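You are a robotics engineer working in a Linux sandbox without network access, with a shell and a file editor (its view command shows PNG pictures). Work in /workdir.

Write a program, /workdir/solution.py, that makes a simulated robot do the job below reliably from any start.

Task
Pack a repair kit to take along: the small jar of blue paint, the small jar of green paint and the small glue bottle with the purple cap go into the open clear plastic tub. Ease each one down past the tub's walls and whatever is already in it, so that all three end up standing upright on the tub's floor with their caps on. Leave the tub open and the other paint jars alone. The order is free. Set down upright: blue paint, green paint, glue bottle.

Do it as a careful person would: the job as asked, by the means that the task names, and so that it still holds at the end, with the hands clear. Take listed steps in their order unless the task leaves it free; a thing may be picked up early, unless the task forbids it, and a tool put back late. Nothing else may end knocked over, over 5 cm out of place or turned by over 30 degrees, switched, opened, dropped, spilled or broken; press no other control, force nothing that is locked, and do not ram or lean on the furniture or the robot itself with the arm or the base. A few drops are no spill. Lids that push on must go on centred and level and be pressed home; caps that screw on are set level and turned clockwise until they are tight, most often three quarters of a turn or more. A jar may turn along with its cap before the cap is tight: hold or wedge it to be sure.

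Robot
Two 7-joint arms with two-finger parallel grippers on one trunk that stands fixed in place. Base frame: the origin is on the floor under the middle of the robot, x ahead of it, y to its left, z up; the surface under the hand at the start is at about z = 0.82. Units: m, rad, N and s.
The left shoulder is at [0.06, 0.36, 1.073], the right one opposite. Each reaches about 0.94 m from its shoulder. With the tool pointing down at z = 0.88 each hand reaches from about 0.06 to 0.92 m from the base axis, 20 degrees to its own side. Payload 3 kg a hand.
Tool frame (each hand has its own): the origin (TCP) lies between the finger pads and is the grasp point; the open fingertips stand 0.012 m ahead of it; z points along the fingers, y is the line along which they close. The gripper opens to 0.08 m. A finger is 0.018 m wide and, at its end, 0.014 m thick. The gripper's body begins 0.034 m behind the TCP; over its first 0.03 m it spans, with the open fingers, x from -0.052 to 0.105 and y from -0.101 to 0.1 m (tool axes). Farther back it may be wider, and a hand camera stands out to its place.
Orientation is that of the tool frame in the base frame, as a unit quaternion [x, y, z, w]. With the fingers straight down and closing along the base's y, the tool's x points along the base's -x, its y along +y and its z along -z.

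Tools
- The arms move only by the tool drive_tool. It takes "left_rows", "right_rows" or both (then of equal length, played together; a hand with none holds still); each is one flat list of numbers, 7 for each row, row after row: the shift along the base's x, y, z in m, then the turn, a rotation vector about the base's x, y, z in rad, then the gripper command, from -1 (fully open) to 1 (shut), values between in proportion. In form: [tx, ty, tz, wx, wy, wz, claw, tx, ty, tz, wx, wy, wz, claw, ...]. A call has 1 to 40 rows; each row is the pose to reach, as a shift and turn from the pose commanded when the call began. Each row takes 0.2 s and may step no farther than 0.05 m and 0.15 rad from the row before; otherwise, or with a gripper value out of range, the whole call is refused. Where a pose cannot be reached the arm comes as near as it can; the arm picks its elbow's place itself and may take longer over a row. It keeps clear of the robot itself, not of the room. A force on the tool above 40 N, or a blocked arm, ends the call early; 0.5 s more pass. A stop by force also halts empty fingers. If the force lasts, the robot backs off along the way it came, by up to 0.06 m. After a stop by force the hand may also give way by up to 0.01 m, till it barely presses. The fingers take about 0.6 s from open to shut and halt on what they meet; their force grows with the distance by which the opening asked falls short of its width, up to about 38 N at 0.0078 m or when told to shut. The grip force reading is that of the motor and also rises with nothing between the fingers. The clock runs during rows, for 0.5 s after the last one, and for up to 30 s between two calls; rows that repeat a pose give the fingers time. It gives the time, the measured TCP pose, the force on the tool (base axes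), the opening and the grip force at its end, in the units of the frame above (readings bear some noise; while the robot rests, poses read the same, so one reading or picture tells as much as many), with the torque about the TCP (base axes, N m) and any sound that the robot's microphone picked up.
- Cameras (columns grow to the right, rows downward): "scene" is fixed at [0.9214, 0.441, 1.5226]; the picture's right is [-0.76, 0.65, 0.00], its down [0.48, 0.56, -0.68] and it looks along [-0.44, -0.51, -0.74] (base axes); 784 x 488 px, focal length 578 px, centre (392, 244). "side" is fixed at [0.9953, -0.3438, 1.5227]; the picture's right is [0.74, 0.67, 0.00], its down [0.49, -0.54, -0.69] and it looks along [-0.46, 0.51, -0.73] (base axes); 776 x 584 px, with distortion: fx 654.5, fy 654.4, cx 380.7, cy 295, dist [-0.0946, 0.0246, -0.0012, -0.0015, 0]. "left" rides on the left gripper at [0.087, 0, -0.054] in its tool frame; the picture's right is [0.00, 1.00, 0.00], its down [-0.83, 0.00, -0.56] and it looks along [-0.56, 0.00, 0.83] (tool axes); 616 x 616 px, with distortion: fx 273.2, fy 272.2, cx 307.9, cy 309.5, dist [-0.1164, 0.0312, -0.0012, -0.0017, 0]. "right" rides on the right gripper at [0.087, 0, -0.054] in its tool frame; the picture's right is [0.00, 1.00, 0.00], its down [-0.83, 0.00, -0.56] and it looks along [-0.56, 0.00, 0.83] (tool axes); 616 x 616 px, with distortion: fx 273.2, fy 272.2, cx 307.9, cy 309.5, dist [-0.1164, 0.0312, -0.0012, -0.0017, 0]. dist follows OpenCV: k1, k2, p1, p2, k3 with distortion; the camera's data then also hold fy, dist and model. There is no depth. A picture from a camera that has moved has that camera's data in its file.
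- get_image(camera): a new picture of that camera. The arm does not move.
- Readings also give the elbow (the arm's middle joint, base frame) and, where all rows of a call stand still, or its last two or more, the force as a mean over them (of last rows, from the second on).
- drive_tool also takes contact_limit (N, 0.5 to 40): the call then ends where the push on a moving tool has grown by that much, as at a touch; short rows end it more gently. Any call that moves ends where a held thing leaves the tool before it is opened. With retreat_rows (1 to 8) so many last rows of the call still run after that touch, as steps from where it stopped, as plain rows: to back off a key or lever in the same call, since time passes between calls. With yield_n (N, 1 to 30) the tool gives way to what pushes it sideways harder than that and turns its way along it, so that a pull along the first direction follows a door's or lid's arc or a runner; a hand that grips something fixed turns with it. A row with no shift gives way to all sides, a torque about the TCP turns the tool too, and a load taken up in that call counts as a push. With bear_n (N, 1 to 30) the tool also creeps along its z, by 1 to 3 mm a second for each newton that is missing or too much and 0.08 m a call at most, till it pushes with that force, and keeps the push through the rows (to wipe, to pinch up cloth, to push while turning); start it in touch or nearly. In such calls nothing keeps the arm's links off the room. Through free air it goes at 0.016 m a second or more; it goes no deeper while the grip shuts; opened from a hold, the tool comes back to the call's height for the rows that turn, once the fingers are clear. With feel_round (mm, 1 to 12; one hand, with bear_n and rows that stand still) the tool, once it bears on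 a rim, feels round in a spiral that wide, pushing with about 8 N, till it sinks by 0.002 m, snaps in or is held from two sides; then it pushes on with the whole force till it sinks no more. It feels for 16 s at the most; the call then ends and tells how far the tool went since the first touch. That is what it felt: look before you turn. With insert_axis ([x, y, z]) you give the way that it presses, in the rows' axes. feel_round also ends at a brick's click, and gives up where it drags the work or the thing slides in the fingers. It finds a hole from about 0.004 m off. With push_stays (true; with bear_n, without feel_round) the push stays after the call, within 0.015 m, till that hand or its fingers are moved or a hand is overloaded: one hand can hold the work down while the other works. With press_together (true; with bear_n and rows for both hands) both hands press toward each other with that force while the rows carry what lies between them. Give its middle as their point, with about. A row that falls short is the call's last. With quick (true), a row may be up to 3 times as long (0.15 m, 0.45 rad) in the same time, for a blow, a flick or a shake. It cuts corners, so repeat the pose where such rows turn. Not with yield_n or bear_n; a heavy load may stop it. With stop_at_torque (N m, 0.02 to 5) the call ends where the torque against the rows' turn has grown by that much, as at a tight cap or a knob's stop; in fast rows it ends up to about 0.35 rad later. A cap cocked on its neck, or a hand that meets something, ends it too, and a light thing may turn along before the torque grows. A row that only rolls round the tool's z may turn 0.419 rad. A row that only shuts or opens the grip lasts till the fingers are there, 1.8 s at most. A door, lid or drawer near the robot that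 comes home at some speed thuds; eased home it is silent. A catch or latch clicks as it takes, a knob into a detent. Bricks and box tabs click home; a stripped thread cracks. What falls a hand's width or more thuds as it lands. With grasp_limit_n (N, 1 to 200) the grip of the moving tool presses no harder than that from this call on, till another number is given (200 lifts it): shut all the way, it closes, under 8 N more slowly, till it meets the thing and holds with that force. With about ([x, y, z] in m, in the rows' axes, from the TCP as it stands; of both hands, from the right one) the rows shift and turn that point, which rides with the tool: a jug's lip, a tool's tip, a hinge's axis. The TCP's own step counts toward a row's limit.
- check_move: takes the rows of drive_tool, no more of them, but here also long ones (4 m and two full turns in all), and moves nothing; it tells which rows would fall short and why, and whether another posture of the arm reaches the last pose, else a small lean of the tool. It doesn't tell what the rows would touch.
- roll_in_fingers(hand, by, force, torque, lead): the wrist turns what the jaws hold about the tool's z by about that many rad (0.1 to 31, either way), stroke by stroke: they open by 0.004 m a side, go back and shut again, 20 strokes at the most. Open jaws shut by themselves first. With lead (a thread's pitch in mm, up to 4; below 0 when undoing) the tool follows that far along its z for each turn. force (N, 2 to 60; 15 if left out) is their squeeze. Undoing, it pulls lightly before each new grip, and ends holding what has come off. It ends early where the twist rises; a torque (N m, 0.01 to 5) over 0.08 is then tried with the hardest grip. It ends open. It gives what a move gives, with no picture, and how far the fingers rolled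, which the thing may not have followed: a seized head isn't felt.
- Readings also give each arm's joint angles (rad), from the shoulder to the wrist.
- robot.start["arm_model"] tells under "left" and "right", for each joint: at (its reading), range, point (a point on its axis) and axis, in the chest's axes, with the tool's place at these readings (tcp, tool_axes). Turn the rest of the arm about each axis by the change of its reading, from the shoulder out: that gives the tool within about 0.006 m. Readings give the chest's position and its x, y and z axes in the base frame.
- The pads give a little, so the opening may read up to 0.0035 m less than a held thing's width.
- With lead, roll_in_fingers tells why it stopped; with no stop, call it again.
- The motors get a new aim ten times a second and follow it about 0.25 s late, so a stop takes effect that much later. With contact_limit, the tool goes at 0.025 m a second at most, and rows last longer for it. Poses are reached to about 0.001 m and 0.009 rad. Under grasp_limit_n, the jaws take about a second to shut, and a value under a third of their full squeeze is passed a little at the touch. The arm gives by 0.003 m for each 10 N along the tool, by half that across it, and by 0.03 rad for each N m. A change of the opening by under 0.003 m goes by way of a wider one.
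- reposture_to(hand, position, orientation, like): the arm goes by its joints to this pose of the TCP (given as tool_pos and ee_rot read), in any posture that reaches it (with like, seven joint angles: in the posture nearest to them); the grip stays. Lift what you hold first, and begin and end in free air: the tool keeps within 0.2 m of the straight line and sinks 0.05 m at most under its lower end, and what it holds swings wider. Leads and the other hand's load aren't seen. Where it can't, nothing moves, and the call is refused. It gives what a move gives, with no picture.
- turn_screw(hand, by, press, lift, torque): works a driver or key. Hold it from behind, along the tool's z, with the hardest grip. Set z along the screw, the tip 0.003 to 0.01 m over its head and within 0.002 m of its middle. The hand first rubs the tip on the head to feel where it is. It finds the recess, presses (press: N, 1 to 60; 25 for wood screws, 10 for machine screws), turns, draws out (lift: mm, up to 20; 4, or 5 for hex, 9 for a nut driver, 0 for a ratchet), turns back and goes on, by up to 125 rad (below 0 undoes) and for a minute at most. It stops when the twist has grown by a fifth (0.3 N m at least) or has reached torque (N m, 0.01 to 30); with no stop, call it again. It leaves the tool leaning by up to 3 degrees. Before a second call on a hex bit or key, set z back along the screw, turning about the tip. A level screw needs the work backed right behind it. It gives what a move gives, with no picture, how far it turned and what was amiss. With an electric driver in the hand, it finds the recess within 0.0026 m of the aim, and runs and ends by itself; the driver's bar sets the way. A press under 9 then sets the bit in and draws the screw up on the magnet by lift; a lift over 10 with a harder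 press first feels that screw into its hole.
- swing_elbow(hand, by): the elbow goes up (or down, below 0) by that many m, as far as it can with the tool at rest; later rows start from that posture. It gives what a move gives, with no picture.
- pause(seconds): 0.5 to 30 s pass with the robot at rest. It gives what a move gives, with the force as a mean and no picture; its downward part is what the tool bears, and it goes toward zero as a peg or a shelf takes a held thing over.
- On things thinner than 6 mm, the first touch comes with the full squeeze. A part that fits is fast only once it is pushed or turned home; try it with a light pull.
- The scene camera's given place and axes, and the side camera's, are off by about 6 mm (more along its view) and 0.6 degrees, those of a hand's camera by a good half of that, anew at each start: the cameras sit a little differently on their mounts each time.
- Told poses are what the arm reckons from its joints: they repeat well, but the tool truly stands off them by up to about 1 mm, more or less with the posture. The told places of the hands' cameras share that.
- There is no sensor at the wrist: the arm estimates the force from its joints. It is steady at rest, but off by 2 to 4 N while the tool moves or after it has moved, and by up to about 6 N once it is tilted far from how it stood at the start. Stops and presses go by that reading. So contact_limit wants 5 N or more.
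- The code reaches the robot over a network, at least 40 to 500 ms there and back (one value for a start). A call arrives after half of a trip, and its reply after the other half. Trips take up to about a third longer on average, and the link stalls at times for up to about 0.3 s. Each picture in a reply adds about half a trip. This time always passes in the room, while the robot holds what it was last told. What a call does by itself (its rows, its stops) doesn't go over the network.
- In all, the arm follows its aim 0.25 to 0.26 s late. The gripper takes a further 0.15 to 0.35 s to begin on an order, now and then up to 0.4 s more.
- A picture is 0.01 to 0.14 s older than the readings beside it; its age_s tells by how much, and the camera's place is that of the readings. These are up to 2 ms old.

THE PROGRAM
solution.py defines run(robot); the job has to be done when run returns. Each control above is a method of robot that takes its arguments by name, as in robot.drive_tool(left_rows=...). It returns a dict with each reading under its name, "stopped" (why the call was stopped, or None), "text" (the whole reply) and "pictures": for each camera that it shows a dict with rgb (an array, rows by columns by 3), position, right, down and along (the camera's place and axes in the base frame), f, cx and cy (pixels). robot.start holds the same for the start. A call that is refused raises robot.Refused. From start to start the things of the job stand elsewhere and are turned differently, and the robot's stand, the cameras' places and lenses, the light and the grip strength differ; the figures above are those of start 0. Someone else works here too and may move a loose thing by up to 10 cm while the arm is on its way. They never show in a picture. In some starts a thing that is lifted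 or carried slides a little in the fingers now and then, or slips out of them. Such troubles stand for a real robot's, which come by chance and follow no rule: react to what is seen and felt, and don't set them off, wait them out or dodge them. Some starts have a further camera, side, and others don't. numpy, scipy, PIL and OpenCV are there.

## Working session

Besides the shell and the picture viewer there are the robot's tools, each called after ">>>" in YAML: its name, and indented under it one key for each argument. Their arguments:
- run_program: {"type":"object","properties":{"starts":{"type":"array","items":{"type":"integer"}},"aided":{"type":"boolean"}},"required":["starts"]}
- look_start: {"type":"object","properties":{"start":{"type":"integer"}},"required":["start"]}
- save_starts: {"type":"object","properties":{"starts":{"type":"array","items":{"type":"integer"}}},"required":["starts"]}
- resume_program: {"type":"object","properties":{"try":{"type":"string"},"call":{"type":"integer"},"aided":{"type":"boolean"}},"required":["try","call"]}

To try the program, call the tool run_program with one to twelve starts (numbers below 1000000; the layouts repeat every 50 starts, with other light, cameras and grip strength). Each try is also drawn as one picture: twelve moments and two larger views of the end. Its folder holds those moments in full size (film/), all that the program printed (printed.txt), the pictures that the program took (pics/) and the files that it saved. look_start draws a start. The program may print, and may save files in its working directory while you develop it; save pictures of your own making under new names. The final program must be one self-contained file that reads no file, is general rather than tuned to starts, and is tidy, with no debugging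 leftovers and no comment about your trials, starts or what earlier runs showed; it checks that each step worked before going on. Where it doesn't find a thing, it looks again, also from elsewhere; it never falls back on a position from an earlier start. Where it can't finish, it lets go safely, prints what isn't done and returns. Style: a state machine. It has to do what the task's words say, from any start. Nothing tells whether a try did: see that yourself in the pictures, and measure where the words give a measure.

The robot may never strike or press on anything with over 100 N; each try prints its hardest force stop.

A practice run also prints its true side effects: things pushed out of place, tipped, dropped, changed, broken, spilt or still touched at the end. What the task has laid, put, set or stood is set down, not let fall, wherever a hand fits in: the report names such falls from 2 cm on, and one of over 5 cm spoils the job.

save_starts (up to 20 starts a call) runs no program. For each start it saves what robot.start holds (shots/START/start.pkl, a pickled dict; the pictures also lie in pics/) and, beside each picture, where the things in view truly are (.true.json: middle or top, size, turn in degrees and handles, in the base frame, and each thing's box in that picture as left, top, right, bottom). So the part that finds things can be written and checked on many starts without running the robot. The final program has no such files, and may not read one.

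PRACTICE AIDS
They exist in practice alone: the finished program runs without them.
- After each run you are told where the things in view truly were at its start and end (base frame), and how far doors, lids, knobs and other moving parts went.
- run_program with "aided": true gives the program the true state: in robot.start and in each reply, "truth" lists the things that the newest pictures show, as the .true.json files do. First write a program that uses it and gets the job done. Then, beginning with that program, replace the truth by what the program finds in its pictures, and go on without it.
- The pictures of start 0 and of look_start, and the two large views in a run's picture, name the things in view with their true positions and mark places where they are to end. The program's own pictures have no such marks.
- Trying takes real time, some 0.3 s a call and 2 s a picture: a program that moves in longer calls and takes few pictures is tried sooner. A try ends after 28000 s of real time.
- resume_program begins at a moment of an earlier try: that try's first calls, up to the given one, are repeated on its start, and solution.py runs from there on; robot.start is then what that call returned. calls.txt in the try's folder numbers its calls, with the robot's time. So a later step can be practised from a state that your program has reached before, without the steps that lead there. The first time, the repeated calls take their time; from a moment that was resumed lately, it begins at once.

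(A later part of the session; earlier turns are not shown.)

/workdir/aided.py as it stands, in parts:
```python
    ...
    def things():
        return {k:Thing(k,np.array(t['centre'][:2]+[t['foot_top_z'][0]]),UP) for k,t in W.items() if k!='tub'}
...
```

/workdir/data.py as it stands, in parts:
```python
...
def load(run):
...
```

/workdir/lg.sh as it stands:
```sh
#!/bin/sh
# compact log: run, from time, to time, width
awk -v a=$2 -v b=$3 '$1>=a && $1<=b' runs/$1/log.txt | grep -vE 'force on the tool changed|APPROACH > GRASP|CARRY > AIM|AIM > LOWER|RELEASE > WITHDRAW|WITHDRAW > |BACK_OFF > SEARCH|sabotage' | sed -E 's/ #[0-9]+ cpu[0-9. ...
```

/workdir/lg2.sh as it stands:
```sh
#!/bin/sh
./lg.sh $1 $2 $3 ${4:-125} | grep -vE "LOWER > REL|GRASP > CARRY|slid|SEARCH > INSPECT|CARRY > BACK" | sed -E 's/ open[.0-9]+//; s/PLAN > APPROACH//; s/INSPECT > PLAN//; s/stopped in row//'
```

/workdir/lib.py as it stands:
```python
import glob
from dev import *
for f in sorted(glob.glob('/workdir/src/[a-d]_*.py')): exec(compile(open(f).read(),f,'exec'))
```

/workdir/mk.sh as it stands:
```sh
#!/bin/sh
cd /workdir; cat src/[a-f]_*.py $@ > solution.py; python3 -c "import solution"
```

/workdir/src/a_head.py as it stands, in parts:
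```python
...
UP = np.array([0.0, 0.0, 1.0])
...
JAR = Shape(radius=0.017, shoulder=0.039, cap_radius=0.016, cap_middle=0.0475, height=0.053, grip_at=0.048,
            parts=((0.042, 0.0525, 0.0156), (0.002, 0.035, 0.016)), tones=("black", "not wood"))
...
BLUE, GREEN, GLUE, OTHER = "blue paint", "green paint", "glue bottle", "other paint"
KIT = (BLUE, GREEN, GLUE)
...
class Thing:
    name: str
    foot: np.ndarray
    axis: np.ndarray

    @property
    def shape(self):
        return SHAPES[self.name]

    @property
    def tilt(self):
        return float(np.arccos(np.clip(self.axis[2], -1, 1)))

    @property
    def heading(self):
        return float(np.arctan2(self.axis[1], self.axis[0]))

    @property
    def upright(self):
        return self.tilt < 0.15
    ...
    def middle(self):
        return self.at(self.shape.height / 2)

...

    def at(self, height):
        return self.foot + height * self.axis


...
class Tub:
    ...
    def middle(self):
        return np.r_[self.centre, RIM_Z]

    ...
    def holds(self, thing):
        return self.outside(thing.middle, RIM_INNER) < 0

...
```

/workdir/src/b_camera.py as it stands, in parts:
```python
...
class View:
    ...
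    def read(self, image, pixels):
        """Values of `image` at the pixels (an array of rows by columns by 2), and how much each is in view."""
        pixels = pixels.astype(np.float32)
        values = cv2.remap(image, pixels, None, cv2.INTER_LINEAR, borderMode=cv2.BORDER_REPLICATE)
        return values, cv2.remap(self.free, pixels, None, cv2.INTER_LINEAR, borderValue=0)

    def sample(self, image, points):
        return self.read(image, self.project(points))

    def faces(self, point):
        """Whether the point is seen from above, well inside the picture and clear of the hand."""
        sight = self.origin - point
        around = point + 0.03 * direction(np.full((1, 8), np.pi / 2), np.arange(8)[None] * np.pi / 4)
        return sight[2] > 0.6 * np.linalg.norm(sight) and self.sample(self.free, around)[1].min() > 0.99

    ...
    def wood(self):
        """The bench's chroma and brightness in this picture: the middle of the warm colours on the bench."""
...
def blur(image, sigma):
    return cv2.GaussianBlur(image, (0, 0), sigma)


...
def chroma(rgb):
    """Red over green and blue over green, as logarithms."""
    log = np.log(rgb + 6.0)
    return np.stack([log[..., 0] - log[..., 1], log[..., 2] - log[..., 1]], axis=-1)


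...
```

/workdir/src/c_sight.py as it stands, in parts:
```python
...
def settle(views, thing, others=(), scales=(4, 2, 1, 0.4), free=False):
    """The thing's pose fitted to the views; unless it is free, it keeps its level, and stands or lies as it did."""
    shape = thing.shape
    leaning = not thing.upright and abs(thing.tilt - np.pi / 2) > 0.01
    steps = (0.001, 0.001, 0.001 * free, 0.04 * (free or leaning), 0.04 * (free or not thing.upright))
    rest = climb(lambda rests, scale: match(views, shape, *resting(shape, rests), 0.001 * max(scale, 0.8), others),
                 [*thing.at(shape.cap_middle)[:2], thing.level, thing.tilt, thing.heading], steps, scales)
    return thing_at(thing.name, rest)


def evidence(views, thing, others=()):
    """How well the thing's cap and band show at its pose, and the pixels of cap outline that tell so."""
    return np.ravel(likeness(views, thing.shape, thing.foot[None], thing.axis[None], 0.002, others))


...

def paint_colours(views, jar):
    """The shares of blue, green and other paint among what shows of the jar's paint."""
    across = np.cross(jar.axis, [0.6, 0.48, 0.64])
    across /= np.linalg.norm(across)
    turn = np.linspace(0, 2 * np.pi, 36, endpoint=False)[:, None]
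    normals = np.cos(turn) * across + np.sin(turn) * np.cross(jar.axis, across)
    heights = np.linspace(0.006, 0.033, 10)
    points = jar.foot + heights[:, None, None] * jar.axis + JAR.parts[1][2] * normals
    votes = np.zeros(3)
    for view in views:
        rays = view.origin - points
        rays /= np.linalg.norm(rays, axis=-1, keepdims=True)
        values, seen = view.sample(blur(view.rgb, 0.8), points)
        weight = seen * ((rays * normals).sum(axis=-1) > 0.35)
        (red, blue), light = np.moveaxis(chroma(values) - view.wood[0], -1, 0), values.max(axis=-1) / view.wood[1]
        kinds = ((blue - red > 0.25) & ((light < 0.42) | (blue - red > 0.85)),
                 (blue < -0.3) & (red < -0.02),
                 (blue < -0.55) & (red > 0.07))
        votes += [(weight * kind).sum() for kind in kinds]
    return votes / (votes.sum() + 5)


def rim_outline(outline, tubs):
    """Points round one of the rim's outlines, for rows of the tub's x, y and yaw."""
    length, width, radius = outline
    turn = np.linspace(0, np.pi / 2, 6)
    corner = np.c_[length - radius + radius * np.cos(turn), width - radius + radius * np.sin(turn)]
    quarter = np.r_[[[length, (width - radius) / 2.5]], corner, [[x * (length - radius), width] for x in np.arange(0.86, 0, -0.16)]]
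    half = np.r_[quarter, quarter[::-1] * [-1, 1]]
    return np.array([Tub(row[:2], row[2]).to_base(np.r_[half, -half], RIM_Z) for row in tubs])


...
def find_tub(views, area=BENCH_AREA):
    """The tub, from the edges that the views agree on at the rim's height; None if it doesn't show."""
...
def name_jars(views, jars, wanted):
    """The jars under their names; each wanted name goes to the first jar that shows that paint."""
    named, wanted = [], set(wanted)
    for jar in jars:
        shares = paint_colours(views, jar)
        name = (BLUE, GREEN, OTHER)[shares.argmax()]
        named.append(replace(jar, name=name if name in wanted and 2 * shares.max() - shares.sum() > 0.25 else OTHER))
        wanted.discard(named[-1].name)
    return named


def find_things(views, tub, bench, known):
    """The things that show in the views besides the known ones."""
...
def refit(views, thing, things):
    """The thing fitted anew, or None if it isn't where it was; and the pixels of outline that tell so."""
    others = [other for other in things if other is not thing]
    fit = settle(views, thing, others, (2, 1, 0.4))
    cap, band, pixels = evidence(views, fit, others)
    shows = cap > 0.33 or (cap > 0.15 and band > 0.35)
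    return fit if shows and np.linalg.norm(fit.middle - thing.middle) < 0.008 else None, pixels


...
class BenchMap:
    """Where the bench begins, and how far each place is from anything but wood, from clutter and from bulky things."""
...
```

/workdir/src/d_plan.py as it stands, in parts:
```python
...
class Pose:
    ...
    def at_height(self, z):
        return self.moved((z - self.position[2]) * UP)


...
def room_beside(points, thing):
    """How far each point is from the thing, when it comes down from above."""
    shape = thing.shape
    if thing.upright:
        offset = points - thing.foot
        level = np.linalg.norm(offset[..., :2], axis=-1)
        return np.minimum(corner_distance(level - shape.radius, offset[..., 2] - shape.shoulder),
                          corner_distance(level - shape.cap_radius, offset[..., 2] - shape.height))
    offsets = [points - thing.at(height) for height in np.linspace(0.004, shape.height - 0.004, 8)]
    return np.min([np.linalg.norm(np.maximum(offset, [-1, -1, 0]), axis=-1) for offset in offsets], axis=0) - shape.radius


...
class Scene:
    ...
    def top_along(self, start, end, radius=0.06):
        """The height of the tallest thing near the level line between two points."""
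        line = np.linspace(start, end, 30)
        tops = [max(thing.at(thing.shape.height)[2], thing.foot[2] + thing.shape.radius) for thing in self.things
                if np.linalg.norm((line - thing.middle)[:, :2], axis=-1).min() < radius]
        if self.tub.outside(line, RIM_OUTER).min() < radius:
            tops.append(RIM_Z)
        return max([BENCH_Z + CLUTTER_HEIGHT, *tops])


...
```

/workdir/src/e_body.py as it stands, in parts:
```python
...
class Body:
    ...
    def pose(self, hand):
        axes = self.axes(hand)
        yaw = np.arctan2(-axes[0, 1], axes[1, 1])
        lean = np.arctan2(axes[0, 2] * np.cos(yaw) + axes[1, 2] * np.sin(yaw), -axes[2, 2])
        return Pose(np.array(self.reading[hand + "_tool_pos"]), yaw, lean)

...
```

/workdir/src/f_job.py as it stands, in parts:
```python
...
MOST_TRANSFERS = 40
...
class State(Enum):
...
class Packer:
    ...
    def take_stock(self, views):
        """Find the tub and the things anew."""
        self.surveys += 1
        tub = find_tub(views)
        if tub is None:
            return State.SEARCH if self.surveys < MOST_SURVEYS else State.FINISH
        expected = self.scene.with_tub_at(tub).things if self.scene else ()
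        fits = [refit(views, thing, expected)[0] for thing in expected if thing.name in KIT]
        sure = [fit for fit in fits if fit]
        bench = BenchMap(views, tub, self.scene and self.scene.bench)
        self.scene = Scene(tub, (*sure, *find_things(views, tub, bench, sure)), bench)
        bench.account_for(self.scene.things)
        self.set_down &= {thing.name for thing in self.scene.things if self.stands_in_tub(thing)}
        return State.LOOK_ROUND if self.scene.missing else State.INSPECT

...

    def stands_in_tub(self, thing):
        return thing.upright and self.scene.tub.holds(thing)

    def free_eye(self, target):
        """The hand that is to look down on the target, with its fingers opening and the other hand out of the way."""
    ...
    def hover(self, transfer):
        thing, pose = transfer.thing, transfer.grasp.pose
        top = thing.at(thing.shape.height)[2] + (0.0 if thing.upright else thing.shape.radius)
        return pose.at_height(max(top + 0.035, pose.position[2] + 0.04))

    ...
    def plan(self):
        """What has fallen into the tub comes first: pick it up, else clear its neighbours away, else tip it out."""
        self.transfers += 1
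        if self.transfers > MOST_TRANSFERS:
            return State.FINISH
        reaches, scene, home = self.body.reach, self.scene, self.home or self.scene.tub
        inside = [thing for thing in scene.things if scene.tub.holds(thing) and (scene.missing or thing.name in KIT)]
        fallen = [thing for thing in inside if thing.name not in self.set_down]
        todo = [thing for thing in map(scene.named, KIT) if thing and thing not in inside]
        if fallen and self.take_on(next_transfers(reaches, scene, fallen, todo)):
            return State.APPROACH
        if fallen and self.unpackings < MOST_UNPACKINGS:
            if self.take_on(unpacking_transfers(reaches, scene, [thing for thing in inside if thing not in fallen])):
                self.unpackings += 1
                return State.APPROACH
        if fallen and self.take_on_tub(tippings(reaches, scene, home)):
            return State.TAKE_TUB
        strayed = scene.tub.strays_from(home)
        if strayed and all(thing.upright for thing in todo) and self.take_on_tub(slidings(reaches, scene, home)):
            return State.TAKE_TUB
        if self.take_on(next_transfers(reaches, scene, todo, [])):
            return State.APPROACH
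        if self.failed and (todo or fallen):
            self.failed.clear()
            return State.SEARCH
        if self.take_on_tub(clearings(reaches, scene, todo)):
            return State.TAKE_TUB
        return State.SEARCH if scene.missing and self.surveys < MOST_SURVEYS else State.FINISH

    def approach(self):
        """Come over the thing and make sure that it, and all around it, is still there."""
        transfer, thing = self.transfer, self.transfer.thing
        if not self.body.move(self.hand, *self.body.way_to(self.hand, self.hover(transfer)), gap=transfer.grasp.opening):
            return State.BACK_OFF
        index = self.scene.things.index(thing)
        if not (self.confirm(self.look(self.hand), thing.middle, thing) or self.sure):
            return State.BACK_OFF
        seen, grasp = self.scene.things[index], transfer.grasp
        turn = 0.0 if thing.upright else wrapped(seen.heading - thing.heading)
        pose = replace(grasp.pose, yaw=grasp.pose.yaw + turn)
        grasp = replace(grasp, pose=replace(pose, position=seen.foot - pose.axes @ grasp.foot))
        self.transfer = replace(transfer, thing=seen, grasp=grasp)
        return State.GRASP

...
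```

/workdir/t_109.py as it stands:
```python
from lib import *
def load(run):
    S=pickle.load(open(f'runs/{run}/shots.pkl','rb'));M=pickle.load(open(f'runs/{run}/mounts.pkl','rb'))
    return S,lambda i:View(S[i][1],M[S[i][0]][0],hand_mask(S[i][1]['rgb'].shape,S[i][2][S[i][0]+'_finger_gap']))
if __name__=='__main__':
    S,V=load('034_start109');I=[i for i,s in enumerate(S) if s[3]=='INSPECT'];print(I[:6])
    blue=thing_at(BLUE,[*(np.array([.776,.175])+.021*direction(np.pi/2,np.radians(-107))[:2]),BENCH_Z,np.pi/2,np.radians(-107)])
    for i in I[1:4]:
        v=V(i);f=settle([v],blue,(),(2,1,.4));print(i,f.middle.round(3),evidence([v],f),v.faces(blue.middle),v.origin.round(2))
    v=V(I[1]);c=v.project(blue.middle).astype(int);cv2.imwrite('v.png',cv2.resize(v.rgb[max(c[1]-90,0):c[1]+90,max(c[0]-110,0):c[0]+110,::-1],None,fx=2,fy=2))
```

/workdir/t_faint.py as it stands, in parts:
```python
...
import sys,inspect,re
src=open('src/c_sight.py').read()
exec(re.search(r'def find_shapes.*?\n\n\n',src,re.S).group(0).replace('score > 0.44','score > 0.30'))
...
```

View /workdir/v.png

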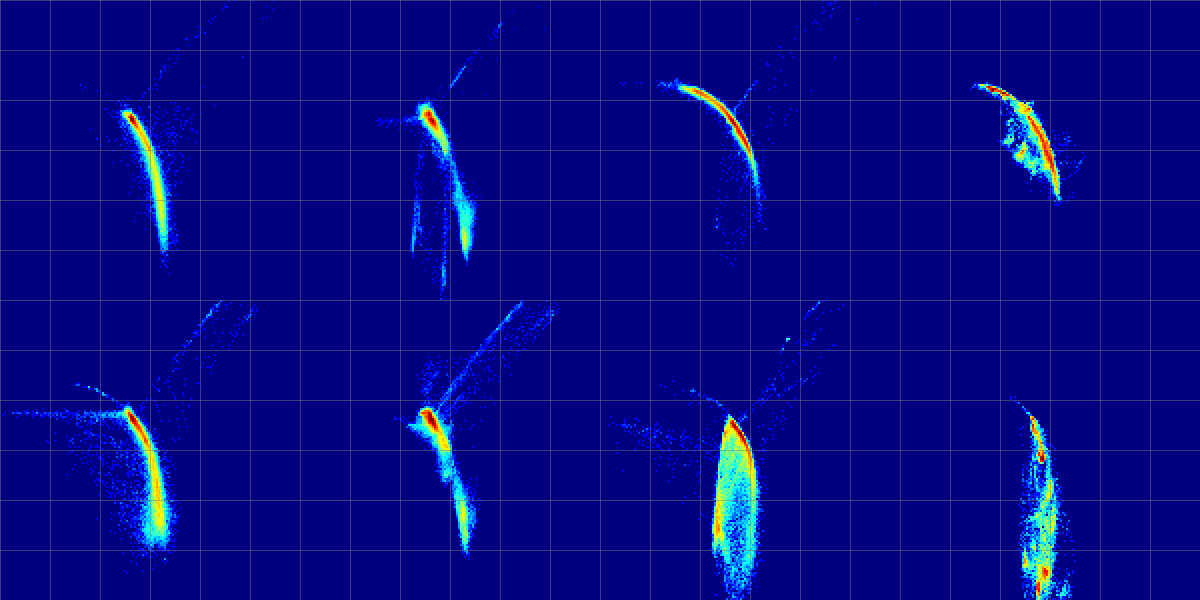

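```bash
cd /workdir && cat > t_ends2.py <<'E'
import pickle,numpy as np,collections
O=pickle.load(open('ends0.pkl','rb'))+pickle.load(open('ends1.pkl','rb'))
def cnt(r):
    red,blue=r[...,0],r[...,1];w=r[...,3]>.35
    p=((red<-.38)&(blue>.42))|((red<-.1)&(blue<-.25))
    return np.array([(p&w).sum(),w.sum()])
G=collections.defaultdict(lambda:np.zeros((2,2)))
last={}
for run,i,st,c,tilt,p,rec in O:
    key=(run,c,st)
    if st in('SEARCH','CALIBRATE','LOOK_ROUND') and key in last and i-last[key][1]<=4: g=last[key][0]
    else: g=i
    last[key]=(g,i)
    G[run,g,st,c,'up' if tilt<5 else 'inv' if tilt>170 else 'lie']+=[cnt(rec[0]),cnt(rec[1])]
R=collections.defaultdict(list)
for k,v in G.items():
    s=v[:,0]/(v[:,1]+30);R[k[3:]+('one' if k[2] in('INSPECT','APPROACH') else 'many',)].append((*s,k[0],k[1]))
for k,L in sorted(R.items()):
    a=np.array([l[:2] for l in L],float);d=a[:,1]-a[:,0]
    print(k,len(L),'true cap max',a[:,0].max().round(2),'foot pct',np.percentile(a[:,1],[5,25,50]).round(2),'diff min',d.min().round(2),'>.05',(d>.05).mean().round(2),'>.1',(d>.1).mean().round(2),[L[i][2:] for i in np.where(d<-.04)[0]][:5])
E
python3 t_ends2.py
```

```text
('moss green', 'lie', 'many') 97 true cap max 0.17 foot pct [0.   0.21 0.32] diff min -0.05 >.05 0.87 >.1 0.81 [('035_start151', 68), ('035_start151', 223)]
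('moss green', 'lie', 'one') 128 true cap max 0.25 foot pct [0.   0.01 0.26] diff min -0.04 >.05 0.73 >.1 0.67 []
('moss green', 'up', 'many') 182 true cap max 0.02 foot pct [0. 0. 0.] diff min -0.02 >.05 0.01 >.1 0.0 []
('moss green', 'up', 'one') 136 true cap max 0.05 foot pct [0. 0. 0.] diff min -0.05 >.05 0.02 >.1 0.0 [('033_start76', 40), ('036_start209', 276)]
('slate blue', 'inv', 'many') 4 true cap max 0.0 foot pct [0.78 0.78 0.79] diff min 0.78 >.05 1.0 >.1 1.0 []
('slate blue', 'inv', 'one') 9 true cap max 0.0 foot pct [0.6  0.71 0.72] diff min 0.54 >.05 1.0 >.1 1.0 []
('slate blue', 'lie', 'many') 69 true cap max 0.0 foot pct [0.02 0.07 0.16] diff min 0.0 >.05 0.84 >.1 0.65 []
('slate blue', 'lie', 'one') 175 true cap max 0.02 foot pct [0.   0.04 0.15] diff min 0.0 >.05 0.73 >.1 0.62 []
('slate blue', 'up', 'many') 172 true cap max 0.72 foot pct [0. 0. 0.] diff min -0.72 >.05 0.02 >.1 0.02 [('035_start154', 24), ('035_start154', 28), ('036_start216', 60), ('036_start216', 68), ('036_start216', 80)]
('slate blue', 'up', 'one') 113 true cap max 0.06 foot pct [0. 0. 0.] diff min -0.06 >.05 0.0 >.1 0.0 [('033_start75', 24)]
```

```bash
cd /workdir && python3 - <<'E'
p='src/c_sight.py';s=open(p).read()
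old=s[s.index('def paint_colours'):s.index('def rim_outline')]
new='''def rings(thing, heights, radii):
    """Points on circles round the thing's axis, and their directions from it."""
    across = np.cross(thing.axis, [0.6, 0.48, 0.64])
    across /= np.linalg.norm(across)
    turn = np.linspace(0, 2 * np.pi, 36, endpoint=False)[:, None]
    outward = np.cos(turn) * across + np.sin(turn) * np.cross(thing.axis, across)
    return thing.at(np.reshape(heights, (-1, 1, 1))) + np.reshape(radii, (-1, 1, 1)) * outward, outward


def surface_colours(views, points, normals):
    """Red, blue and brightness, against the bench's, of each point of a surface in each view that it faces."""
    found = []
    for view in views:
        rays = view.origin - points
        values, seen = view.sample(blur(view.rgb, 0.8), points)
        values = values[(seen > 0.99) & ((rays * normals).sum(axis=-1) > 0.35 * np.linalg.norm(rays, axis=-1))]
        found.append(np.c_[chroma(values) - view.wood[0], values.max(axis=-1) / view.wood[1]])
    return np.concatenate(found).T


def paint_colours(views, jar):
    """The shares of blue, green and other paint among what shows of the jar's paint."""
    red, blue, light = surface_colours(views, *rings(jar, np.linspace(0.006, 0.033, 10), JAR.cap_radius))
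    votes = np.sum([(blue - red > 0.25) & ((light < 0.42) | (blue - red > 0.85)),
                    (blue < -0.3) & (red < -0.02),
                    (blue < -0.55) & (red > 0.07)], axis=1)
    return votes / (votes.sum() + 5)


def paint_at_cap(views, jar):
    """The share of the jar's own paint in what shows where its cap should be."""
    side = surface_colours(views, *rings(jar, np.linspace(0.041, 0.05, 4), JAR.cap_radius))
    top = surface_colours(views, rings(jar, JAR.height, (0.005, 0.011))[0], jar.axis)
    red, blue, _ = np.c_[side, top]
    paint = (red < -0.38) & (blue > 0.42) if jar.name == BLUE else (red < -0.1) & (blue < -0.25)
    return paint.sum() / (len(paint) + 30)


def right_way_round(views, thing):
    """The thing, turned end for end if it's a jar whose base, which is dark in the shade, was taken for its cap."""
    if thing.name not in (BLUE, GREEN):
        return thing
    turned = Thing(thing.name, thing.at(JAR.height), -thing.axis)
    margin = 0.3 if thing.upright else 0.08
    return turned if paint_at_cap(views, thing) > paint_at_cap(views, turned) + margin else thing


'''
s=s.replace(old,new)
s=s.replace('''    """The jars under their names; each wanted name goes to the first jar that shows that paint."""
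    named, wanted = [], set(wanted)
    for jar in jars:
        shares = paint_colours(views, jar)
        name = (BLUE, GREEN, OTHER)[shares.argmax()]
        named.append(replace(jar, name=name if name in wanted and 2 * shares.max() - shares.sum() > 0.25 else OTHER))
        wanted.discard(named[-1].name)
    return named
''','''    """The jars under their names; each wanted name goes to the first jar that shows that paint."""
    named, wanted = [], set(wanted)
    for jar in jars:
        shares = paint_colours(views, jar)
        name = (BLUE, GREEN, OTHER)[shares.argmax()]
        name = name if name in wanted and 2 * shares.max() - shares.sum() > 0.25 else OTHER
        named.append(right_way_round(views, replace(jar, name=name)))
        wanted.discard(name)
    return named
''')
s=s.replace('''    return fit if shows and np.linalg.norm(fit.middle - thing.middle) < 0.008 else None, pixels
''','''    return right_way_round(views, fit) if shows and np.linalg.norm(fit.middle - thing.middle) < 0.008 else None, pixels
''')
s=s.replace("leaning = not thing.upright and abs(thing.tilt - np.pi / 2) > 0.01","leaning = not thing.upright and abs(np.sin(2 * thing.tilt)) > 0.02")
open(p,'w').write(s)

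p='src/d_plan.py';s=open(p).read()
s=s.replace('''    if thing.upright:
        return [(*cap, 0.0, 0.0, None)]
''','''    if thing.upright:
        return [(*cap, 0.0, 0.0, None)]
    if thing.axis[2] < -0.99:
        return [(height, 2 * shape.radius, 0.0, 0.0, None) for height in (0.008, 0.016)]
''')
open(p,'w').write(s)

p='src/f_job.py';s=open(p).read()
s=s.replace('''        self.set_down &= {thing.name for thing in self.scene.things if self.stands_in_tub(thing)}
        return State.LOOK_ROUND''','''        return State.LOOK_ROUND''')
s=s.replace('''    def stands_in_tub(self, thing):
        return thing.upright and self.scene.tub.holds(thing)

''','')
s=s.replace('''        self.transfers += 1
        if self.transfers > MOST_TRANSFERS:
            return State.FINISH
        reaches, scene, home = self.body.reach, self.scene, self.home or self.scene.tub
        inside = [thing for thing in scene.things if scene.tub.holds(thing) and (scene.missing or thing.name in KIT)]
''','''        reaches, scene, home = self.body.reach, self.scene, self.home or self.scene.tub
        inside = [thing for thing in scene.things if scene.tub.holds(thing) and (scene.missing or thing.name in KIT)]
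        self.set_down &= {thing.name for thing in inside if thing.upright}
        self.transfers += 1
        if self.transfers > MOST_TRANSFERS:
            return State.FINISH
''')
s=s.replace('''        seen, grasp = self.scene.things[index], transfer.grasp
''','''        seen, grasp = self.scene.things[index], transfer.grasp
        if seen.axis @ thing.axis < 0:
            return State.PLAN
''')
s=s.replace('''        top = thing.at(thing.shape.height)[2] + (0.0 if thing.upright else thing.shape.radius)
        return pose.at_height(max(top + 0.035, pose.position[2] + 0.04))''','''        return pose.at_height(max(thing.top + 0.035, pose.position[2] + 0.04))''')
open(p,'w').write(s)

p='src/a_head.py';s=open(p).read()
s=s.replace('''    def at(self, height):
        return self.foot''','''    @property
    def top(self):
        """The height of its highest point."""
        return 2 * self.middle[2] - self.level

    def at(self, height):
        return self.foot''')
open(p,'w').write(s)
p='src/d_plan.py';s=open(p).read()
s=s.replace('''        tops = [max(thing.at(thing.shape.height)[2], thing.foot[2] + thing.shape.radius) for thing in self.things
                if np.linalg.norm((line - thing.middle)[:, :2], axis=-1).min() < radius]
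''','''        tops = [thing.top for thing in self.things if np.linalg.norm((line - thing.middle)[:, :2], axis=-1).min() < radius]
''')
open(p,'w').write(s)
E
cat > t_flip2.py <<'E'
from t_109 import *
def sh(T): return [(t.name[:3],t.middle.round(3).tolist(),round(np.degrees(t.tilt)),round(np.degrees(t.heading))) for t in T]
for run,groups in(('037_start157',[range(0,10),range(45,49)]),('036_start209',[range(32,36),range(44,48),range(108,114)])):
    S,V=load(run)
    for g in groups:
        views=[V(i) for i in g];tub=find_tub(views);b=BenchMap(views,tub,None);T=find_things(views,tub,b,[]);print(run,g,S[g[0]][3],sh(T))
        for t in T:
            if t.name==BLUE: print('   ',paint_at_cap(views,t),paint_at_cap(views,Thing(BLUE,t.at(.053),-t.axis)),'refit',sh([x for x in refit(views,t,T)[:1] if x]),[(x['centre'],x['tilt']) for x in S[g[-1]][4] if 'blue' in x['name']])
S,V=load('037_start157')
for i,p in((54,[.72,.09,.82]),(55,[.72,.09,.82]),(59,[.754,.011,.824])):
    f=refit([V(i)],Thing(BLUE,np.array(p),UP),[])[0];print(i,sh([f]));print('   again',refit([V(i)],f,[]),evidence([V(i)],f))
E
python3 t_flip2.py
```

```text
037_start157 range(0, 10) CALIBRATE [('oth', [0.76, 0.35, 0.846], 0, 0), ('gre', [0.799, -0.13, 0.846], 0, 0), ('blu', [0.79, 0.086, 0.837], 90, -79), ('glu', [0.76, -0.229, 0.864], 0, 0)]
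    0.0 0.08860759493670886 refit [('blu', [0.79, 0.087, 0.837], 90, -75)] [([0.791, 0.088, 0.837], 90), ([0.796, 0.066, 0.837], 90)]
037_start157 range(45, 49) SEARCH [('oth', [0.76, 0.351, 0.846], 0, 0), ('gre', [0.711, -0.008, 0.85], 0, 0), ('blu', [0.789, 0.086, 0.837], 90, -81), ('glu', [0.674, -0.024, 0.868], 0, 0)]
    0.0 0.1003584229390681 refit [('blu', [0.789, 0.089, 0.837], 90, -74)] [([0.791, 0.088, 0.837], 90), ([0.796, 0.066, 0.837], 90)]
036_start209 range(32, 36) SEARCH [('oth', [0.761, 0.349, 0.846], 0, 0), ('gre', [0.646, -0.077, 0.837], 90, -86), ('blu', [0.774, -0.055, 0.837], 90, 123), ('glu', [0.76, -0.23, 0.864], 0, 0)]
    0.07923497267759563 0.0 refit [('blu', [0.774, -0.055, 0.837], 90, 123)] [([0.771, -0.053, 0.837], 90), ([0.784, -0.072, 0.837], 90)]
036_start209 range(44, 48) WITHDRAW [('oth', [0.76, 0.348, 0.846], 0, 0), ('blu', [0.76, 0.117, 0.841], 90, 9)]
    0.0 0.2564102564102564 refit [] [([0.748, 0.115, 0.852], 180), ([0.748, 0.115, 0.829], 180)]
036_start209 range(108, 114) SEARCH [('oth', [0.76, 0.35, 0.846], 0, 0), ('gre', [0.764, -0.025, 0.837], 90, 10), ('blu', [0.704, -0.02, 0.837], 90, 5), ('glu', [0.76, -0.231, 0.864], 0, 0)]
    0.0 0.13636363636363635 refit [('blu', [0.704, -0.02, 0.837], 90, 5)] [([0.702, -0.021, 0.837], 90), ([0.725, -0.018, 0.837], 90)]
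54 [('blu', [0.72, 0.089, 0.846], 180, -180)]
   again (Thing(name='blue paint', foot=array([0.7196, 0.0896, 0.873 ]), axis=array([-0., -0., -1.])), np.float64(54.34476620823773)) [ 0.5494  0.692  54.2792]
55 [('blu', [0.719, 0.09, 0.846], 180, -180)]
   again (Thing(name='blue paint', foot=array([0.7192, 0.0894, 0.873 ]), axis=array([-0., -0., -1.])), np.float64(93.0698338595547)) [ 0.7652  0.5363 93.2854]
59 [('blu', [0.754, 0.011, 0.85], 180, -180)]
   again (Thing(name='blue paint', foot=array([0.7546, 0.011 , 0.877 ]), axis=array([-0., -0., -1.])), np.float64(63.30644754615634)) [ 0.2872  0.3645 63.3771]
```

```bash
cd /workdir && cat > t_ends3.py <<'E'
from t_109 import *
import sys
out=[]
def cols(views,jar):
    side = surface_colours(views, *rings(jar, np.linspace(0.041, 0.05, 4), JAR.cap_radius))
    top = surface_colours(views, rings(jar, JAR.height, (0.005, 0.011))[0], jar.axis)
    return np.c_[side,top]
for f in sorted(glob.glob('runs/03[2-7]_start*/shots.pkl'))[int(sys.argv[1])::2]:
    run=f.split('/')[1];S,V=load(run);G=[]
    for i,s in enumerate(S):
        if s[3] in('AIM','WITHDRAW','FOLLOW_TUB'): continue
        if G and G[-1][-1]==i-1 and S[i-1][3]==s[3] and s[3] in('SEARCH','CALIBRATE','LOOK_ROUND'): G[-1].append(i)
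        else: G.append([i])
    seen=set()
    for g in G:
        T={t['name']:t for i in g for t in S[i][4]};views=None
        for c,nm in(('slate blue',BLUE),('moss green',GREEN)):
            if c+' paint pot' in T and c+' pot lid' in T:
                p,l=np.array(T[c+' paint pot']['centre']),np.array(T[c+' pot lid']['centre']);a=(l-p)/np.linalg.norm(l-p);tilt=T[c+' paint pot']['tilt']
                if tilt<5: a=UP
                elif 85<tilt<95: a[2]=0;a/=np.linalg.norm(a)
                key=(c,S[g[0]][3],*np.round(p,2),len(g))
                if key in seen or p[2]<.8: continue
                seen.add(key);views=views or [V(i) for i in g];jar=Thing(nm,p-.025*a,a)
                for wrong,j in enumerate((jar,Thing(nm,jar.at(.053),-a))):
                    if wrong and tilt<5: continue
                    j=settle(views,j,(),(2,1,.4));e=evidence(views,j)
                    if e[0]>.33 or (e[0]>.15 and e[1]>.35): out.append((run,g[0],len(g),nm,tilt,wrong,.7*e[0]+.3*e[1],cols(views,j),cols(views,Thing(nm,j.at(.053),-j.axis))))
pickle.dump(out,open(f'ends{sys.argv[1]}.pkl','wb'))
E
python3 t_ends3.py 0 & python3 t_ends3.py 1; wait
cat > t_ends4.py <<'E'
import pickle,numpy as np
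O=pickle.load(open('ends0.pkl','rb'))+pickle.load(open('ends1.pkl','rb'))
def sh(c,nm,a,b):
    p=(c[0]<a)&(c[1]>b) if 'blue' in nm else (c[0]<a)&(c[1]<b)
    return p.sum()/(len(p)+30)
for nm,ths in(('blue paint',[(-.38,.42),(-.33,.4),(-.3,.38),(-.27,.38)]),('green paint',[(-.1,-.25),(-.05,-.25),(-.1,-.1),(-.15,0)])):
    for a,b in ths:
        L=[]
        for name,sel in(('up',lambda o:o[4]<5),('right',lambda o:o[4]>=5 and not o[5]),('wrong',lambda o:o[4]>=5 and o[5] and o[6]>.37)):
            d=np.array([sh(o[7],nm,a,b)-2*sh(o[8],nm,a,b) for o in O if o[3]==nm and sel(o)])
            L.append(f'{name} {len(d)} '+str((np.sort(d)[-4:] if name!='wrong' else np.sort(d)[:12]).round(2)))
        print(nm,a,b,*L)
E
python3 t_ends4.py
```

```text
blue paint -0.38 0.42 up 332 [0.1  0.12 0.17 0.27] right 129 [0. 0. 0. 0.] wrong 55 [0.   0.   0.   0.   0.   0.   0.01 0.03 0.04 0.05 0.05 0.05]
blue paint -0.33 0.4 up 332 [0.1  0.12 0.19 0.31] right 129 [0. 0. 0. 0.] wrong 55 [0.   0.   0.   0.   0.   0.01 0.03 0.06 0.07 0.07 0.08 0.09]
blue paint -0.3 0.38 up 332 [0.11 0.12 0.19 0.31] right 129 [0. 0. 0. 0.] wrong 55 [0.   0.   0.   0.   0.   0.01 0.06 0.08 0.09 0.09 0.09 0.12]
blue paint -0.27 0.38 up 332 [0.21 0.21 0.22 0.33] right 129 [0. 0. 0. 0.] wrong 55 [0.   0.   0.   0.   0.   0.02 0.06 0.09 0.1  0.11 0.12 0.16]
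green paint -0.1 -0.25 up 297 [0.13 0.13 0.13 0.14] right 80 [0.11 0.11 0.12 0.24] wrong 0 []
green paint -0.05 -0.25 up 297 [0.16 0.16 0.17 0.23] right 80 [0.14 0.14 0.17 0.21] wrong 0 []
green paint -0.1 -0.1 up 297 [0.13 0.13 0.16 0.17] right 80 [0.09 0.1  0.11 0.25] wrong 0 []
green paint -0.15 0 up 297 [0.11 0.12 0.12 0.15] right 80 [0.03 0.04 0.08 0.23] wrong 0 []
```

```bash
cd /workdir && python3 - <<'E'
p='src/c_sight.py';s=open(p).read()
old=s[s.index('def paint_at_cap'):s.index('def rim_outline')]
new='''def blue_at_cap(views, jar):
    """The share of blue paint in what shows where the jar's cap should be."""
    side = surface_colours(views, *rings(jar, np.linspace(0.041, 0.05, 4), JAR.cap_radius))
    top = surface_colours(views, rings(jar, JAR.height, (0.005, 0.011))[0], jar.axis)
    red, blue, _ = np.c_[side, top]
    return np.sum((red < -0.3) & (blue > 0.38)) / (len(red) + 30)


def right_way_round(views, thing):
    """The thing, turned end for end if it's the blue jar and its dark base has been taken for its cap."""
    turned = Thing(thing.name, thing.at(thing.shape.height), -thing.axis)
    margin = 0.45 if thing.upright else 0.03
    if thing.name == BLUE and blue_at_cap(views, thing) > 2 * blue_at_cap(views, turned) + margin:
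        return turned
    return thing


'''
s=s.replace(old,new);open(p,'w').write(s)
E
sed -i 's/paint_at_cap/blue_at_cap/g' t_flip2.py; python3 t_flip2.py | cut -c1-200; cat >> t_ends4.py <<'E'
print([(o[0],o[1],o[2],round(sh(o[7],'blue',-.3,.38)-2*sh(o[8],'blue',-.3,.38),2)) for o in O if o[3]=='blue paint' and ((o[4]>170 and o[5]) or (o[4]<5 and sh(o[7],'blue',-.3,.38)>.15))])
E
python3 t_ends4.py | tail -1
```

```text
037_start157 range(0, 10) CALIBRATE [('oth', [0.76, 0.35, 0.846], 0, 0), ('gre', [0.799, -0.13, 0.846], 0, 0), ('blu', [0.79, 0.086, 0.837], 90, -79), ('glu', [0.76, -0.229, 0.864], 0, 0)]
    0.0 0.14978902953586498 refit [('blu', [0.79, 0.087, 0.837], 90, -75)] [([0.791, 0.088, 0.837], 90), ([0.796, 0.066, 0.837], 90)]
037_start157 range(45, 49) SEARCH [('oth', [0.76, 0.351, 0.846], 0, 0), ('gre', [0.711, -0.008, 0.85], 0, 0), ('blu', [0.789, 0.086, 0.837], 90, -81), ('glu', [0.674, -0.024, 0.868], 0, 0)]
    0.0 0.16487455197132617 refit [('blu', [0.789, 0.089, 0.837], 90, -74)] [([0.791, 0.088, 0.837], 90), ([0.796, 0.066, 0.837], 90)]
036_start209 range(32, 36) SEARCH [('oth', [0.761, 0.349, 0.846], 0, 0), ('gre', [0.646, -0.077, 0.837], 90, -86), ('blu', [0.774, -0.055, 0.837], 90, -57), ('glu', [0.76, -0.23, 0.864], 0, 0)]
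    0.0 0.20218579234972678 refit [('blu', [0.773, -0.049, 0.837], 90, -63)] [([0.771, -0.053, 0.837], 90), ([0.784, -0.072, 0.837], 90)]
036_start209 range(44, 48) WITHDRAW [('oth', [0.76, 0.348, 0.846], 0, 0), ('blu', [0.76, 0.117, 0.841], 90, 9)]
    0.0 0.32193732193732194 refit [] [([0.748, 0.115, 0.852], 180), ([0.748, 0.115, 0.829], 180)]
036_start209 range(108, 114) SEARCH [('oth', [0.76, 0.35, 0.846], 0, 0), ('gre', [0.764, -0.025, 0.837], 90, 10), ('blu', [0.704, -0.02, 0.837], 90, 5), ('glu', [0.76, -0.231, 0.864], 0, 0)]
    0.0 0.20959595959595959 refit [('blu', [0.704, -0.02, 0.837], 90, 5)] [([0.702, -0.021, 0.837], 90), ([0.725, -0.018, 0.837], 90)]
54 [('blu', [0.72, 0.089, 0.846], 180, -180)]
   again (Thing(name='blue paint', foot=array([0.7196, 0.0896, 0.873 ]), axis=array([-0., -0., -1.])), np.float64(54.34476620823773)) [ 0.5494  0.692  54.2792]
55 [('blu', [0.719, 0.09, 0.846], 180, -180)]
   again (Thing(name='blue paint', foot=array([0.7192, 0.0894, 0.873 ]), axis=array([-0., -0., -1.])), np.float64(93.0698338595547)) [ 0.7652  0.5363 93.2854]
59 [('blu', [0.754, 0.011, 0.85], 180, -180)]
   again (Thing(name='blue paint', foot=array([0.7546, 0.011 , 0.877 ]), axis=array([-0., -0., -1.])), np.float64(63.30644754615634)) [ 0.2872  0.3645 63.3771]
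[('036_start207', 32, 1, np.float64(0.19)), ('037_start157', 55, 1, np.float64(0.74)), ('037_start157', 59, 1, np.float64(0.74)), ('034_start129', 16, 1, np.float64(0.31)), ('036_start209', 42, 1, np.float64(0.7)), ('036_start209', 47, 4, np.float64(0.79)), ('036_start209', 52, 6, np.float64(0.75)), ('036_start209', 59, 1, np.float64(0.67))]
```

```bash
cd /workdir && ./mk.sh harness.py && awk '$2>306 && $2<316' runs/037_start157/calls.txt | cut -c1-40; tail -3 runs/037_start157/calls.txt
```

```text
159 307.1 s drive_tool
160 307.3 s get_image
161 309.0 s drive_tool
162 312.8 s drive_tool
163 313.0 s get_image
164 313.8 s check_move
179 345.2 s drive_tool
180 345.5 s get_image
181 349.9 s drive_tool
```

>>> resume_program:
  try: "035_start179"
  call: 376
  aided: true

```text
start 179: the program ran to its end; ended at 1381 s after 380 calls; force stops 0; side effects: pot slate blue tipped; picture: runs/038_start179/film.png
truly, at the start (base frame, m): slate blue paint pot middle [0.8, 0.25, 0.845], turned -90.0 degrees; carry box top [0.798, -0.006, 0.824], turned 46.0 degrees; moss green paint pot middle [0.8, -0.13, 0.845], turned -90.0 degrees; super glue bottle middle [0.76, -0.23, 0.862], turned -90.0 degrees; slate blue pot lid middle [0.8, 0.25, 0.868], turned -90.0 degrees; yellow ochre pot lid middle [0.76, 0.35, 0.868], turned -90.0 degrees; yellow ochre paint pot middle [0.76, 0.35, 0.845], turned -90.0 degrees; super glue cap middle [0.76, -0.23, 0.892], turned -90.0 degrees; storage tub middle [0.798, -0.006, 0.85], turned 46.0 degrees; moss green pot lid middle [0.8, -0.13, 0.868], turned -90.0 degrees
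truly, at the end (base frame, m): slate blue paint pot middle [0.789, 0.044, 0.841], turned -55.0 degrees; carry box top [0.765, 0.012, 0.824], turned 45.0 degrees; moss green paint pot middle [0.742, -0.26, 0.845], turned -72.0 degrees; super glue bottle middle [0.734, -0.018, 0.866], turned -153.0 degrees; yellow ochre pot lid middle [0.76, 0.35, 0.868], turned -90.0 degrees; lid middle [0.78, -0.5, 0.833], turned -90.0 degrees; yellow ochre paint pot middle [0.76, 0.35, 0.845], turned -90.0 degrees; moss green pot lid middle [0.742, -0.26, 0.868], turned -72.0 degrees
truly, parts that move: primer spray button slides from 0 (shut) to 3 (open) mm: -0 at the start, -0 to -0 on the way, -0 at the end
Not set down upright in the tub: blue paint, green paint
```

```bash
cd /workdir && ./lg2.sh 038_start179 0 1400 170 | grep -v "LOOK_ROUND"
```

```text
672.2 CALIBRATE > INSPECT tub[.795 -.006]44 gre[.872 -.101]t90h54 blu[.793 -.005] glu[.765 -.034]
689.0  tub[.794 -.005]45 gre[.871 -.1]t90h56 blu[.793 -.004] glu[.765 -.034]
689.0  blue right c109.9 h.048 pick[55. 10.] place[395. 10.] goal[.794 -.005 .824] tilt0
694.0 !moved tub [.796, -.006, .85] -> [.795, -.005, .85] yaw 46.0 tilt 0
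699.6 stop  9 (right hand): the held thing left the tool; the comma [.7935, -.0036, .9793] [-1.7, -1.7, .4] .0
714.7  tub[.795 -.004]45 gre[.872 -.101]t90h56 glu[.766 -.035] blu[.798 -.009]
721.7  glue right c101.3 h.066 pick[365. 10.] place[385. 10.] goal[.766 -.034 .824] tilt0
750.1  tub[.794 -.005]45 gre[.871 -.1]t90h54 blu[.797 -.009] glu[.766 -.034]
750.1  glue right c1.8 h.066 pick[365. 10.] place[385. 10.] goal[.72 -.11 .82] tilt0
787.3  blue left c101.0 h.048 pick[335. 18.] place[335. 18.] goal[.794 -.005 .824] tilt0
797.3 stop  8 (left hand): the held thing left the tool; the comman [.7986, -.0094, .9551] [1.3, .4, -1.7] .0
825.6  tub[.796 -.005]46 gre[.872 -.101]t90h53 glu[.72 -.111] blu[.832 .027]t89h36
832.7  glue right c100.3 h.066 pick[376. 10.] place[386. 10.] goal[.767 -.035 .824] tilt0
860.8 INSPECT > SEARCH tub[.795 -.005]45 gre[.872 -.101]t90h53 blu[.832 .027]t89h36 glu[.767 -.035]
885.2  tub[.797 -.004]45 gre[.872 -.101]t90h55 glu[.767 -.036] blu[.83 .027]t89h36
896.6  glue right c3.0 h.066 pick[385. 10.] place[385. 10.] goal[.72 -.11 .82] tilt0
931.0  glue right c100.3 h.066 pick[385. 10.] place[385. 10.] goal[.768 -.034 .824] tilt0
959.3 INSPECT > SEARCH tub[.795 -.005]45 gre[.871 -.1]t90h57 blu[.83 .027]t89h36 glu[.768 -.034]
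970.7  tub[.797 -.004]45 gre[.872 -.1]t90h55 blu[.83 .027]t88h35 glu[.769 -.036]
981.6  glue right c2.5 h.066 pick[365. 10.] place[385. 10.] goal[.72 -.11 .82] tilt0
991.8 stop  9 (right hand): the held thing left the tool; the comma [.7678, -.0335, .9908] [-1.3, 1.7, -3.0] .0
1011.5 INSPECT > SEARCH tub[.796 -.005]46 gre[.872 -.101]t90h55 blu[.827 .035]t88h40 glu[.779 -.053]t27h-72
1029.1  tub[.795 -.004]45 gre[.87 -.1]t90h54 blu[.827 .031]t101h35 glu[.778 -.053]t28h-73
1029.1  glue right c8.4 h.066 pick[107. .] place[85. -28.] goal[.72 -.11 .82] tilt0
1038.9 APPROACH > BACK_OFF 
1055.7  tub[.797 -.004]45 gre[.872 -.101]t90h57 blu[.827 .039]t94h34 glu[.779 -.053]t28h-73
1068.1  glue right c8.8 h.066 pick[107. 10.] place[335. -18.] goal[.72 -.11 .82] tilt0
1079.7 stop  9 (right hand): the held thing left the tool; the comma [.7824, -.0672, .9946] [-2.0, .6, -3.0] .0
1109.0  tub[.796 -.005]46 gre[.873 -.101]t90h56 glu[.751 -.029]t35h140 blu[.822 .027]t90h34
1118.1  glue right c10.0 h.066 pick[320. .] place[306. -35.] goal[.72 -.11 .82] tilt0
1125.7 !moved glue [.752, -.032, .866] -> [.754, -.03, .866] yaw -160.0 tilt 37
1149.2  glue right c100.3 h.066 pick[376. 10.] place[386. 10.] goal[.767 -.035 .824] tilt0
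1179.2  tub[.795 -.006]46 gre[.871 -.1]t90h54 blu[.82 .029]t90h33 glu[.766 -.035]
1179.2  glue right c2.3 h.066 pick[366. 18.] place[386. 18.] goal[.72 -.11 .82] tilt0
1212.4  glue right c100.3 h.066 pick[386. 10.] place[386. 10.] goal[.766 -.036 .824] tilt0
1241.3  tub[.795 -.006]46 gre[.867 -.098]t90h44 blu[.82 .029]t90h33 glu[.765 -.035]
1241.3 PLAN > SEARCH 
1253.3  tub[.796 -.005]46 gre[.873 -.101]t90h55 blu[.822 .027]t90h35 glu[.766 -.038]
1261.5 PLAN > TAKE_TUB right c7.5 pick[.793 .05 .877][46. 23.] n2 lift.005 to[-.03 .018]
1277.1 TAKE_TUB > MOVE_TUB gap .0078 tub [.797, -.006, .85] 46.0 0
1279.2 MOVE_TUB > SET_TUB_DOWN gap .0074 tub [.765, .012, .852] 46.0 3
1280.4 SET_TUB_DOWN > LEAVE_TUB 
1284.9 LEAVE_TUB > SEARCH gap .0196 tub [.765, .012, .85] 45.0 0
1296.7  tub[.764 .012]45 gre[.872 -.1]t90h54 blu[.792 .044]t90h39 glu[.735 -.019]
1307.7  green right c14.3 h.022 pick[54. 27.] place[90. 27.] goal[.74 -.246 .837] tilt90
1338.6  green right c37.2 h.048 pick[90. -45.] place[315. 45.] goal[.74 -.26 .82] tilt0
1374.3 PLAN > FINISH 
1380.9 FINISH > END 
1380.9 END {'blue': ([.789, .044, .841], 90), 'green': ([.742, -.26, .845], 0), 'glue': ([.734, -.018, .866], 0), 'other': ([.76, .35, .845], 0), 'tub': ([.765, .012, .85
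```

```bash
cd /workdir && grep -c check: runs/038_start179/log.txt; grep check: runs/038_start179/log.txt | tail -4 | cut -c1-220; cat t_in.py; cat t_clear.py | head -20
```

```text
0
# usage: t_in.py seed n : things fallen into the tub; how often is there a way out
from t_land import *
def local_thing(sc,name,xy,rel):
    sh=SHAPES[name]
    if rel is None: return Thing(name,sc.tub.to_base(xy,FLOOR_Z),UP)
    ax=direction(np.pi/2,sc.tub.yaw+rel);return Thing(name,sc.tub.to_base(xy,FLOOR_Z)+sh.radius*UP-sh.height/2*ax,ax)
def fits(sc,th):
    pts=np.array([th.at(h) for h in np.linspace(0.004,th.shape.height-.004,5)])
    if th.upright: pts=pts[:1]
    ends=th.shape.radius*np.cross(th.axis,UP)
    if th.upright: ok=sc.tub.outside(th.foot,FLAT_FLOOR)<-th.shape.radius+.003
    else: ok=sc.tub.outside(np.array([th.at(h)+e for h in(0,th.shape.height) for e in(ends,-ends)]),FLAT_FLOOR).max()<.005
    return ok and all(np.linalg.norm((pts[:,None]-np.array([o.at(h) for h in np.linspace(.004,o.shape.height-.004,5)]))[...,:2],axis=-1).min()>th.shape.radius+o.shape.radius-.003 for o in sc.things)
def trial(seed):
    rng=np.random.default_rng(seed);key=sorted(D)[rng.integers(len(D))];sc,reaches=get_scene(key);n=rng.integers(3);down=set()
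    for j in range(n): sc=sc.without(sc.named(KIT[j])).plus(local_thing(sc,KIT[j],SLOTS[(rng.integers(2),2)[j] if n==2 else rng.integers(3)],None));down.add(KIT[j])
    k=KIT[n];sc=sc.without(sc.named(k));up=rng.random()<.4
    for _ in range(3000):
        th=local_thing(sc,k,rng.uniform(-1,1,2)*[.055,.02],None if up else rng.uniform(0,2*np.pi))
        if fits(sc,th): break
    else: return 'nofit',''
    sc=sc.plus(th);s=f'{seed} L{key} tub{sc.tub.centre.round(2)}{np.degrees(sc.tub.yaw):.0f} n{n} {"up" if up else "lying"} {sc.tub.to_local(th.middle).round(3)} ';way=''
    for step in range(4):
        inside=[t for t in sc.things if sc.tub.holds(t)];fallen=[t for t in inside if t.name not in down];todo=[t for t in map(sc.named,KIT) if t not in inside]
        if next(next_transfers(reaches,sc,fallen,todo),None): return way+'pick',s
        t=next(unpacking_transfers(reaches,sc,[t for t in inside if t not in fallen]),None)
        if t: sc=sc.without(t.thing).plus(t.goal);down.discard(t.thing.name);way+='u';continue
        if tippings(reaches,sc,sc.tub): return way+'tip',s
        return 'NONE',s+f'{way} picks {len(list(plain_tub_moves(reaches,sc,sc.tub,TIPPING_HOLDS)))}'
if __name__=='__main__':
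    import collections
    with Pool(2) as p: R=p.map(trial,range(int(sys.argv[1]),int(sys.argv[1])+int(sys.argv[2])))
    for w,s in R:
        if w=='NONE': print(s)
    print(collections.Counter((w,'up' if ' up ' in s else 'ly') for w,s in R))
from t_land import *
def case(key,tub,name,mid,h,inside=()):
    sc,reaches=get_scene(key);sc=replace(sc,tub=Tub(np.array(tub[:2]),np.radians(tub[2])));sc=sc.without(sc.named(name))
    for n,p in inside: sc=sc.without(sc.named(n)).plus(Thing(n,np.r_[p,FLOOR_Z],UP))
    ax=direction(np.pi/2,np.radians(h));th=Thing(name,np.r_[mid,BENCH_Z+SHAPES[name].radius]-SHAPES[name].height/2*ax,ax);sc=sc.plus(th)
    t0=time.time();t=next(next_transfers(reaches,sc,[th],[]),None);t1=time.time();C=clearings(reaches,sc,[th])
    print(key,t and (t.cost,t.grasp.height),[(m.hand,round(float(m.cost),1),(m.place.position-m.pick.position).round(3)[:2]) for m in C[:2]],round(t1-t0),round(time.time()-t1))
case(7,(.714,.03,25),BLUE,(.791,.086),105)
case(29,(.796,-.006,45),GREEN,(.871,-.102),54,((BLUE,(.794,-.005)),(GLUE,(.766,-.035))))
case(29,(.796,-.006,45),GREEN,(.871,-.102),-126,((BLUE,(.794,-.005)),(GLUE,(.766,-.035))))
case(17,(.745,.008,9),GREEN,(.8,-.06),22)
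```

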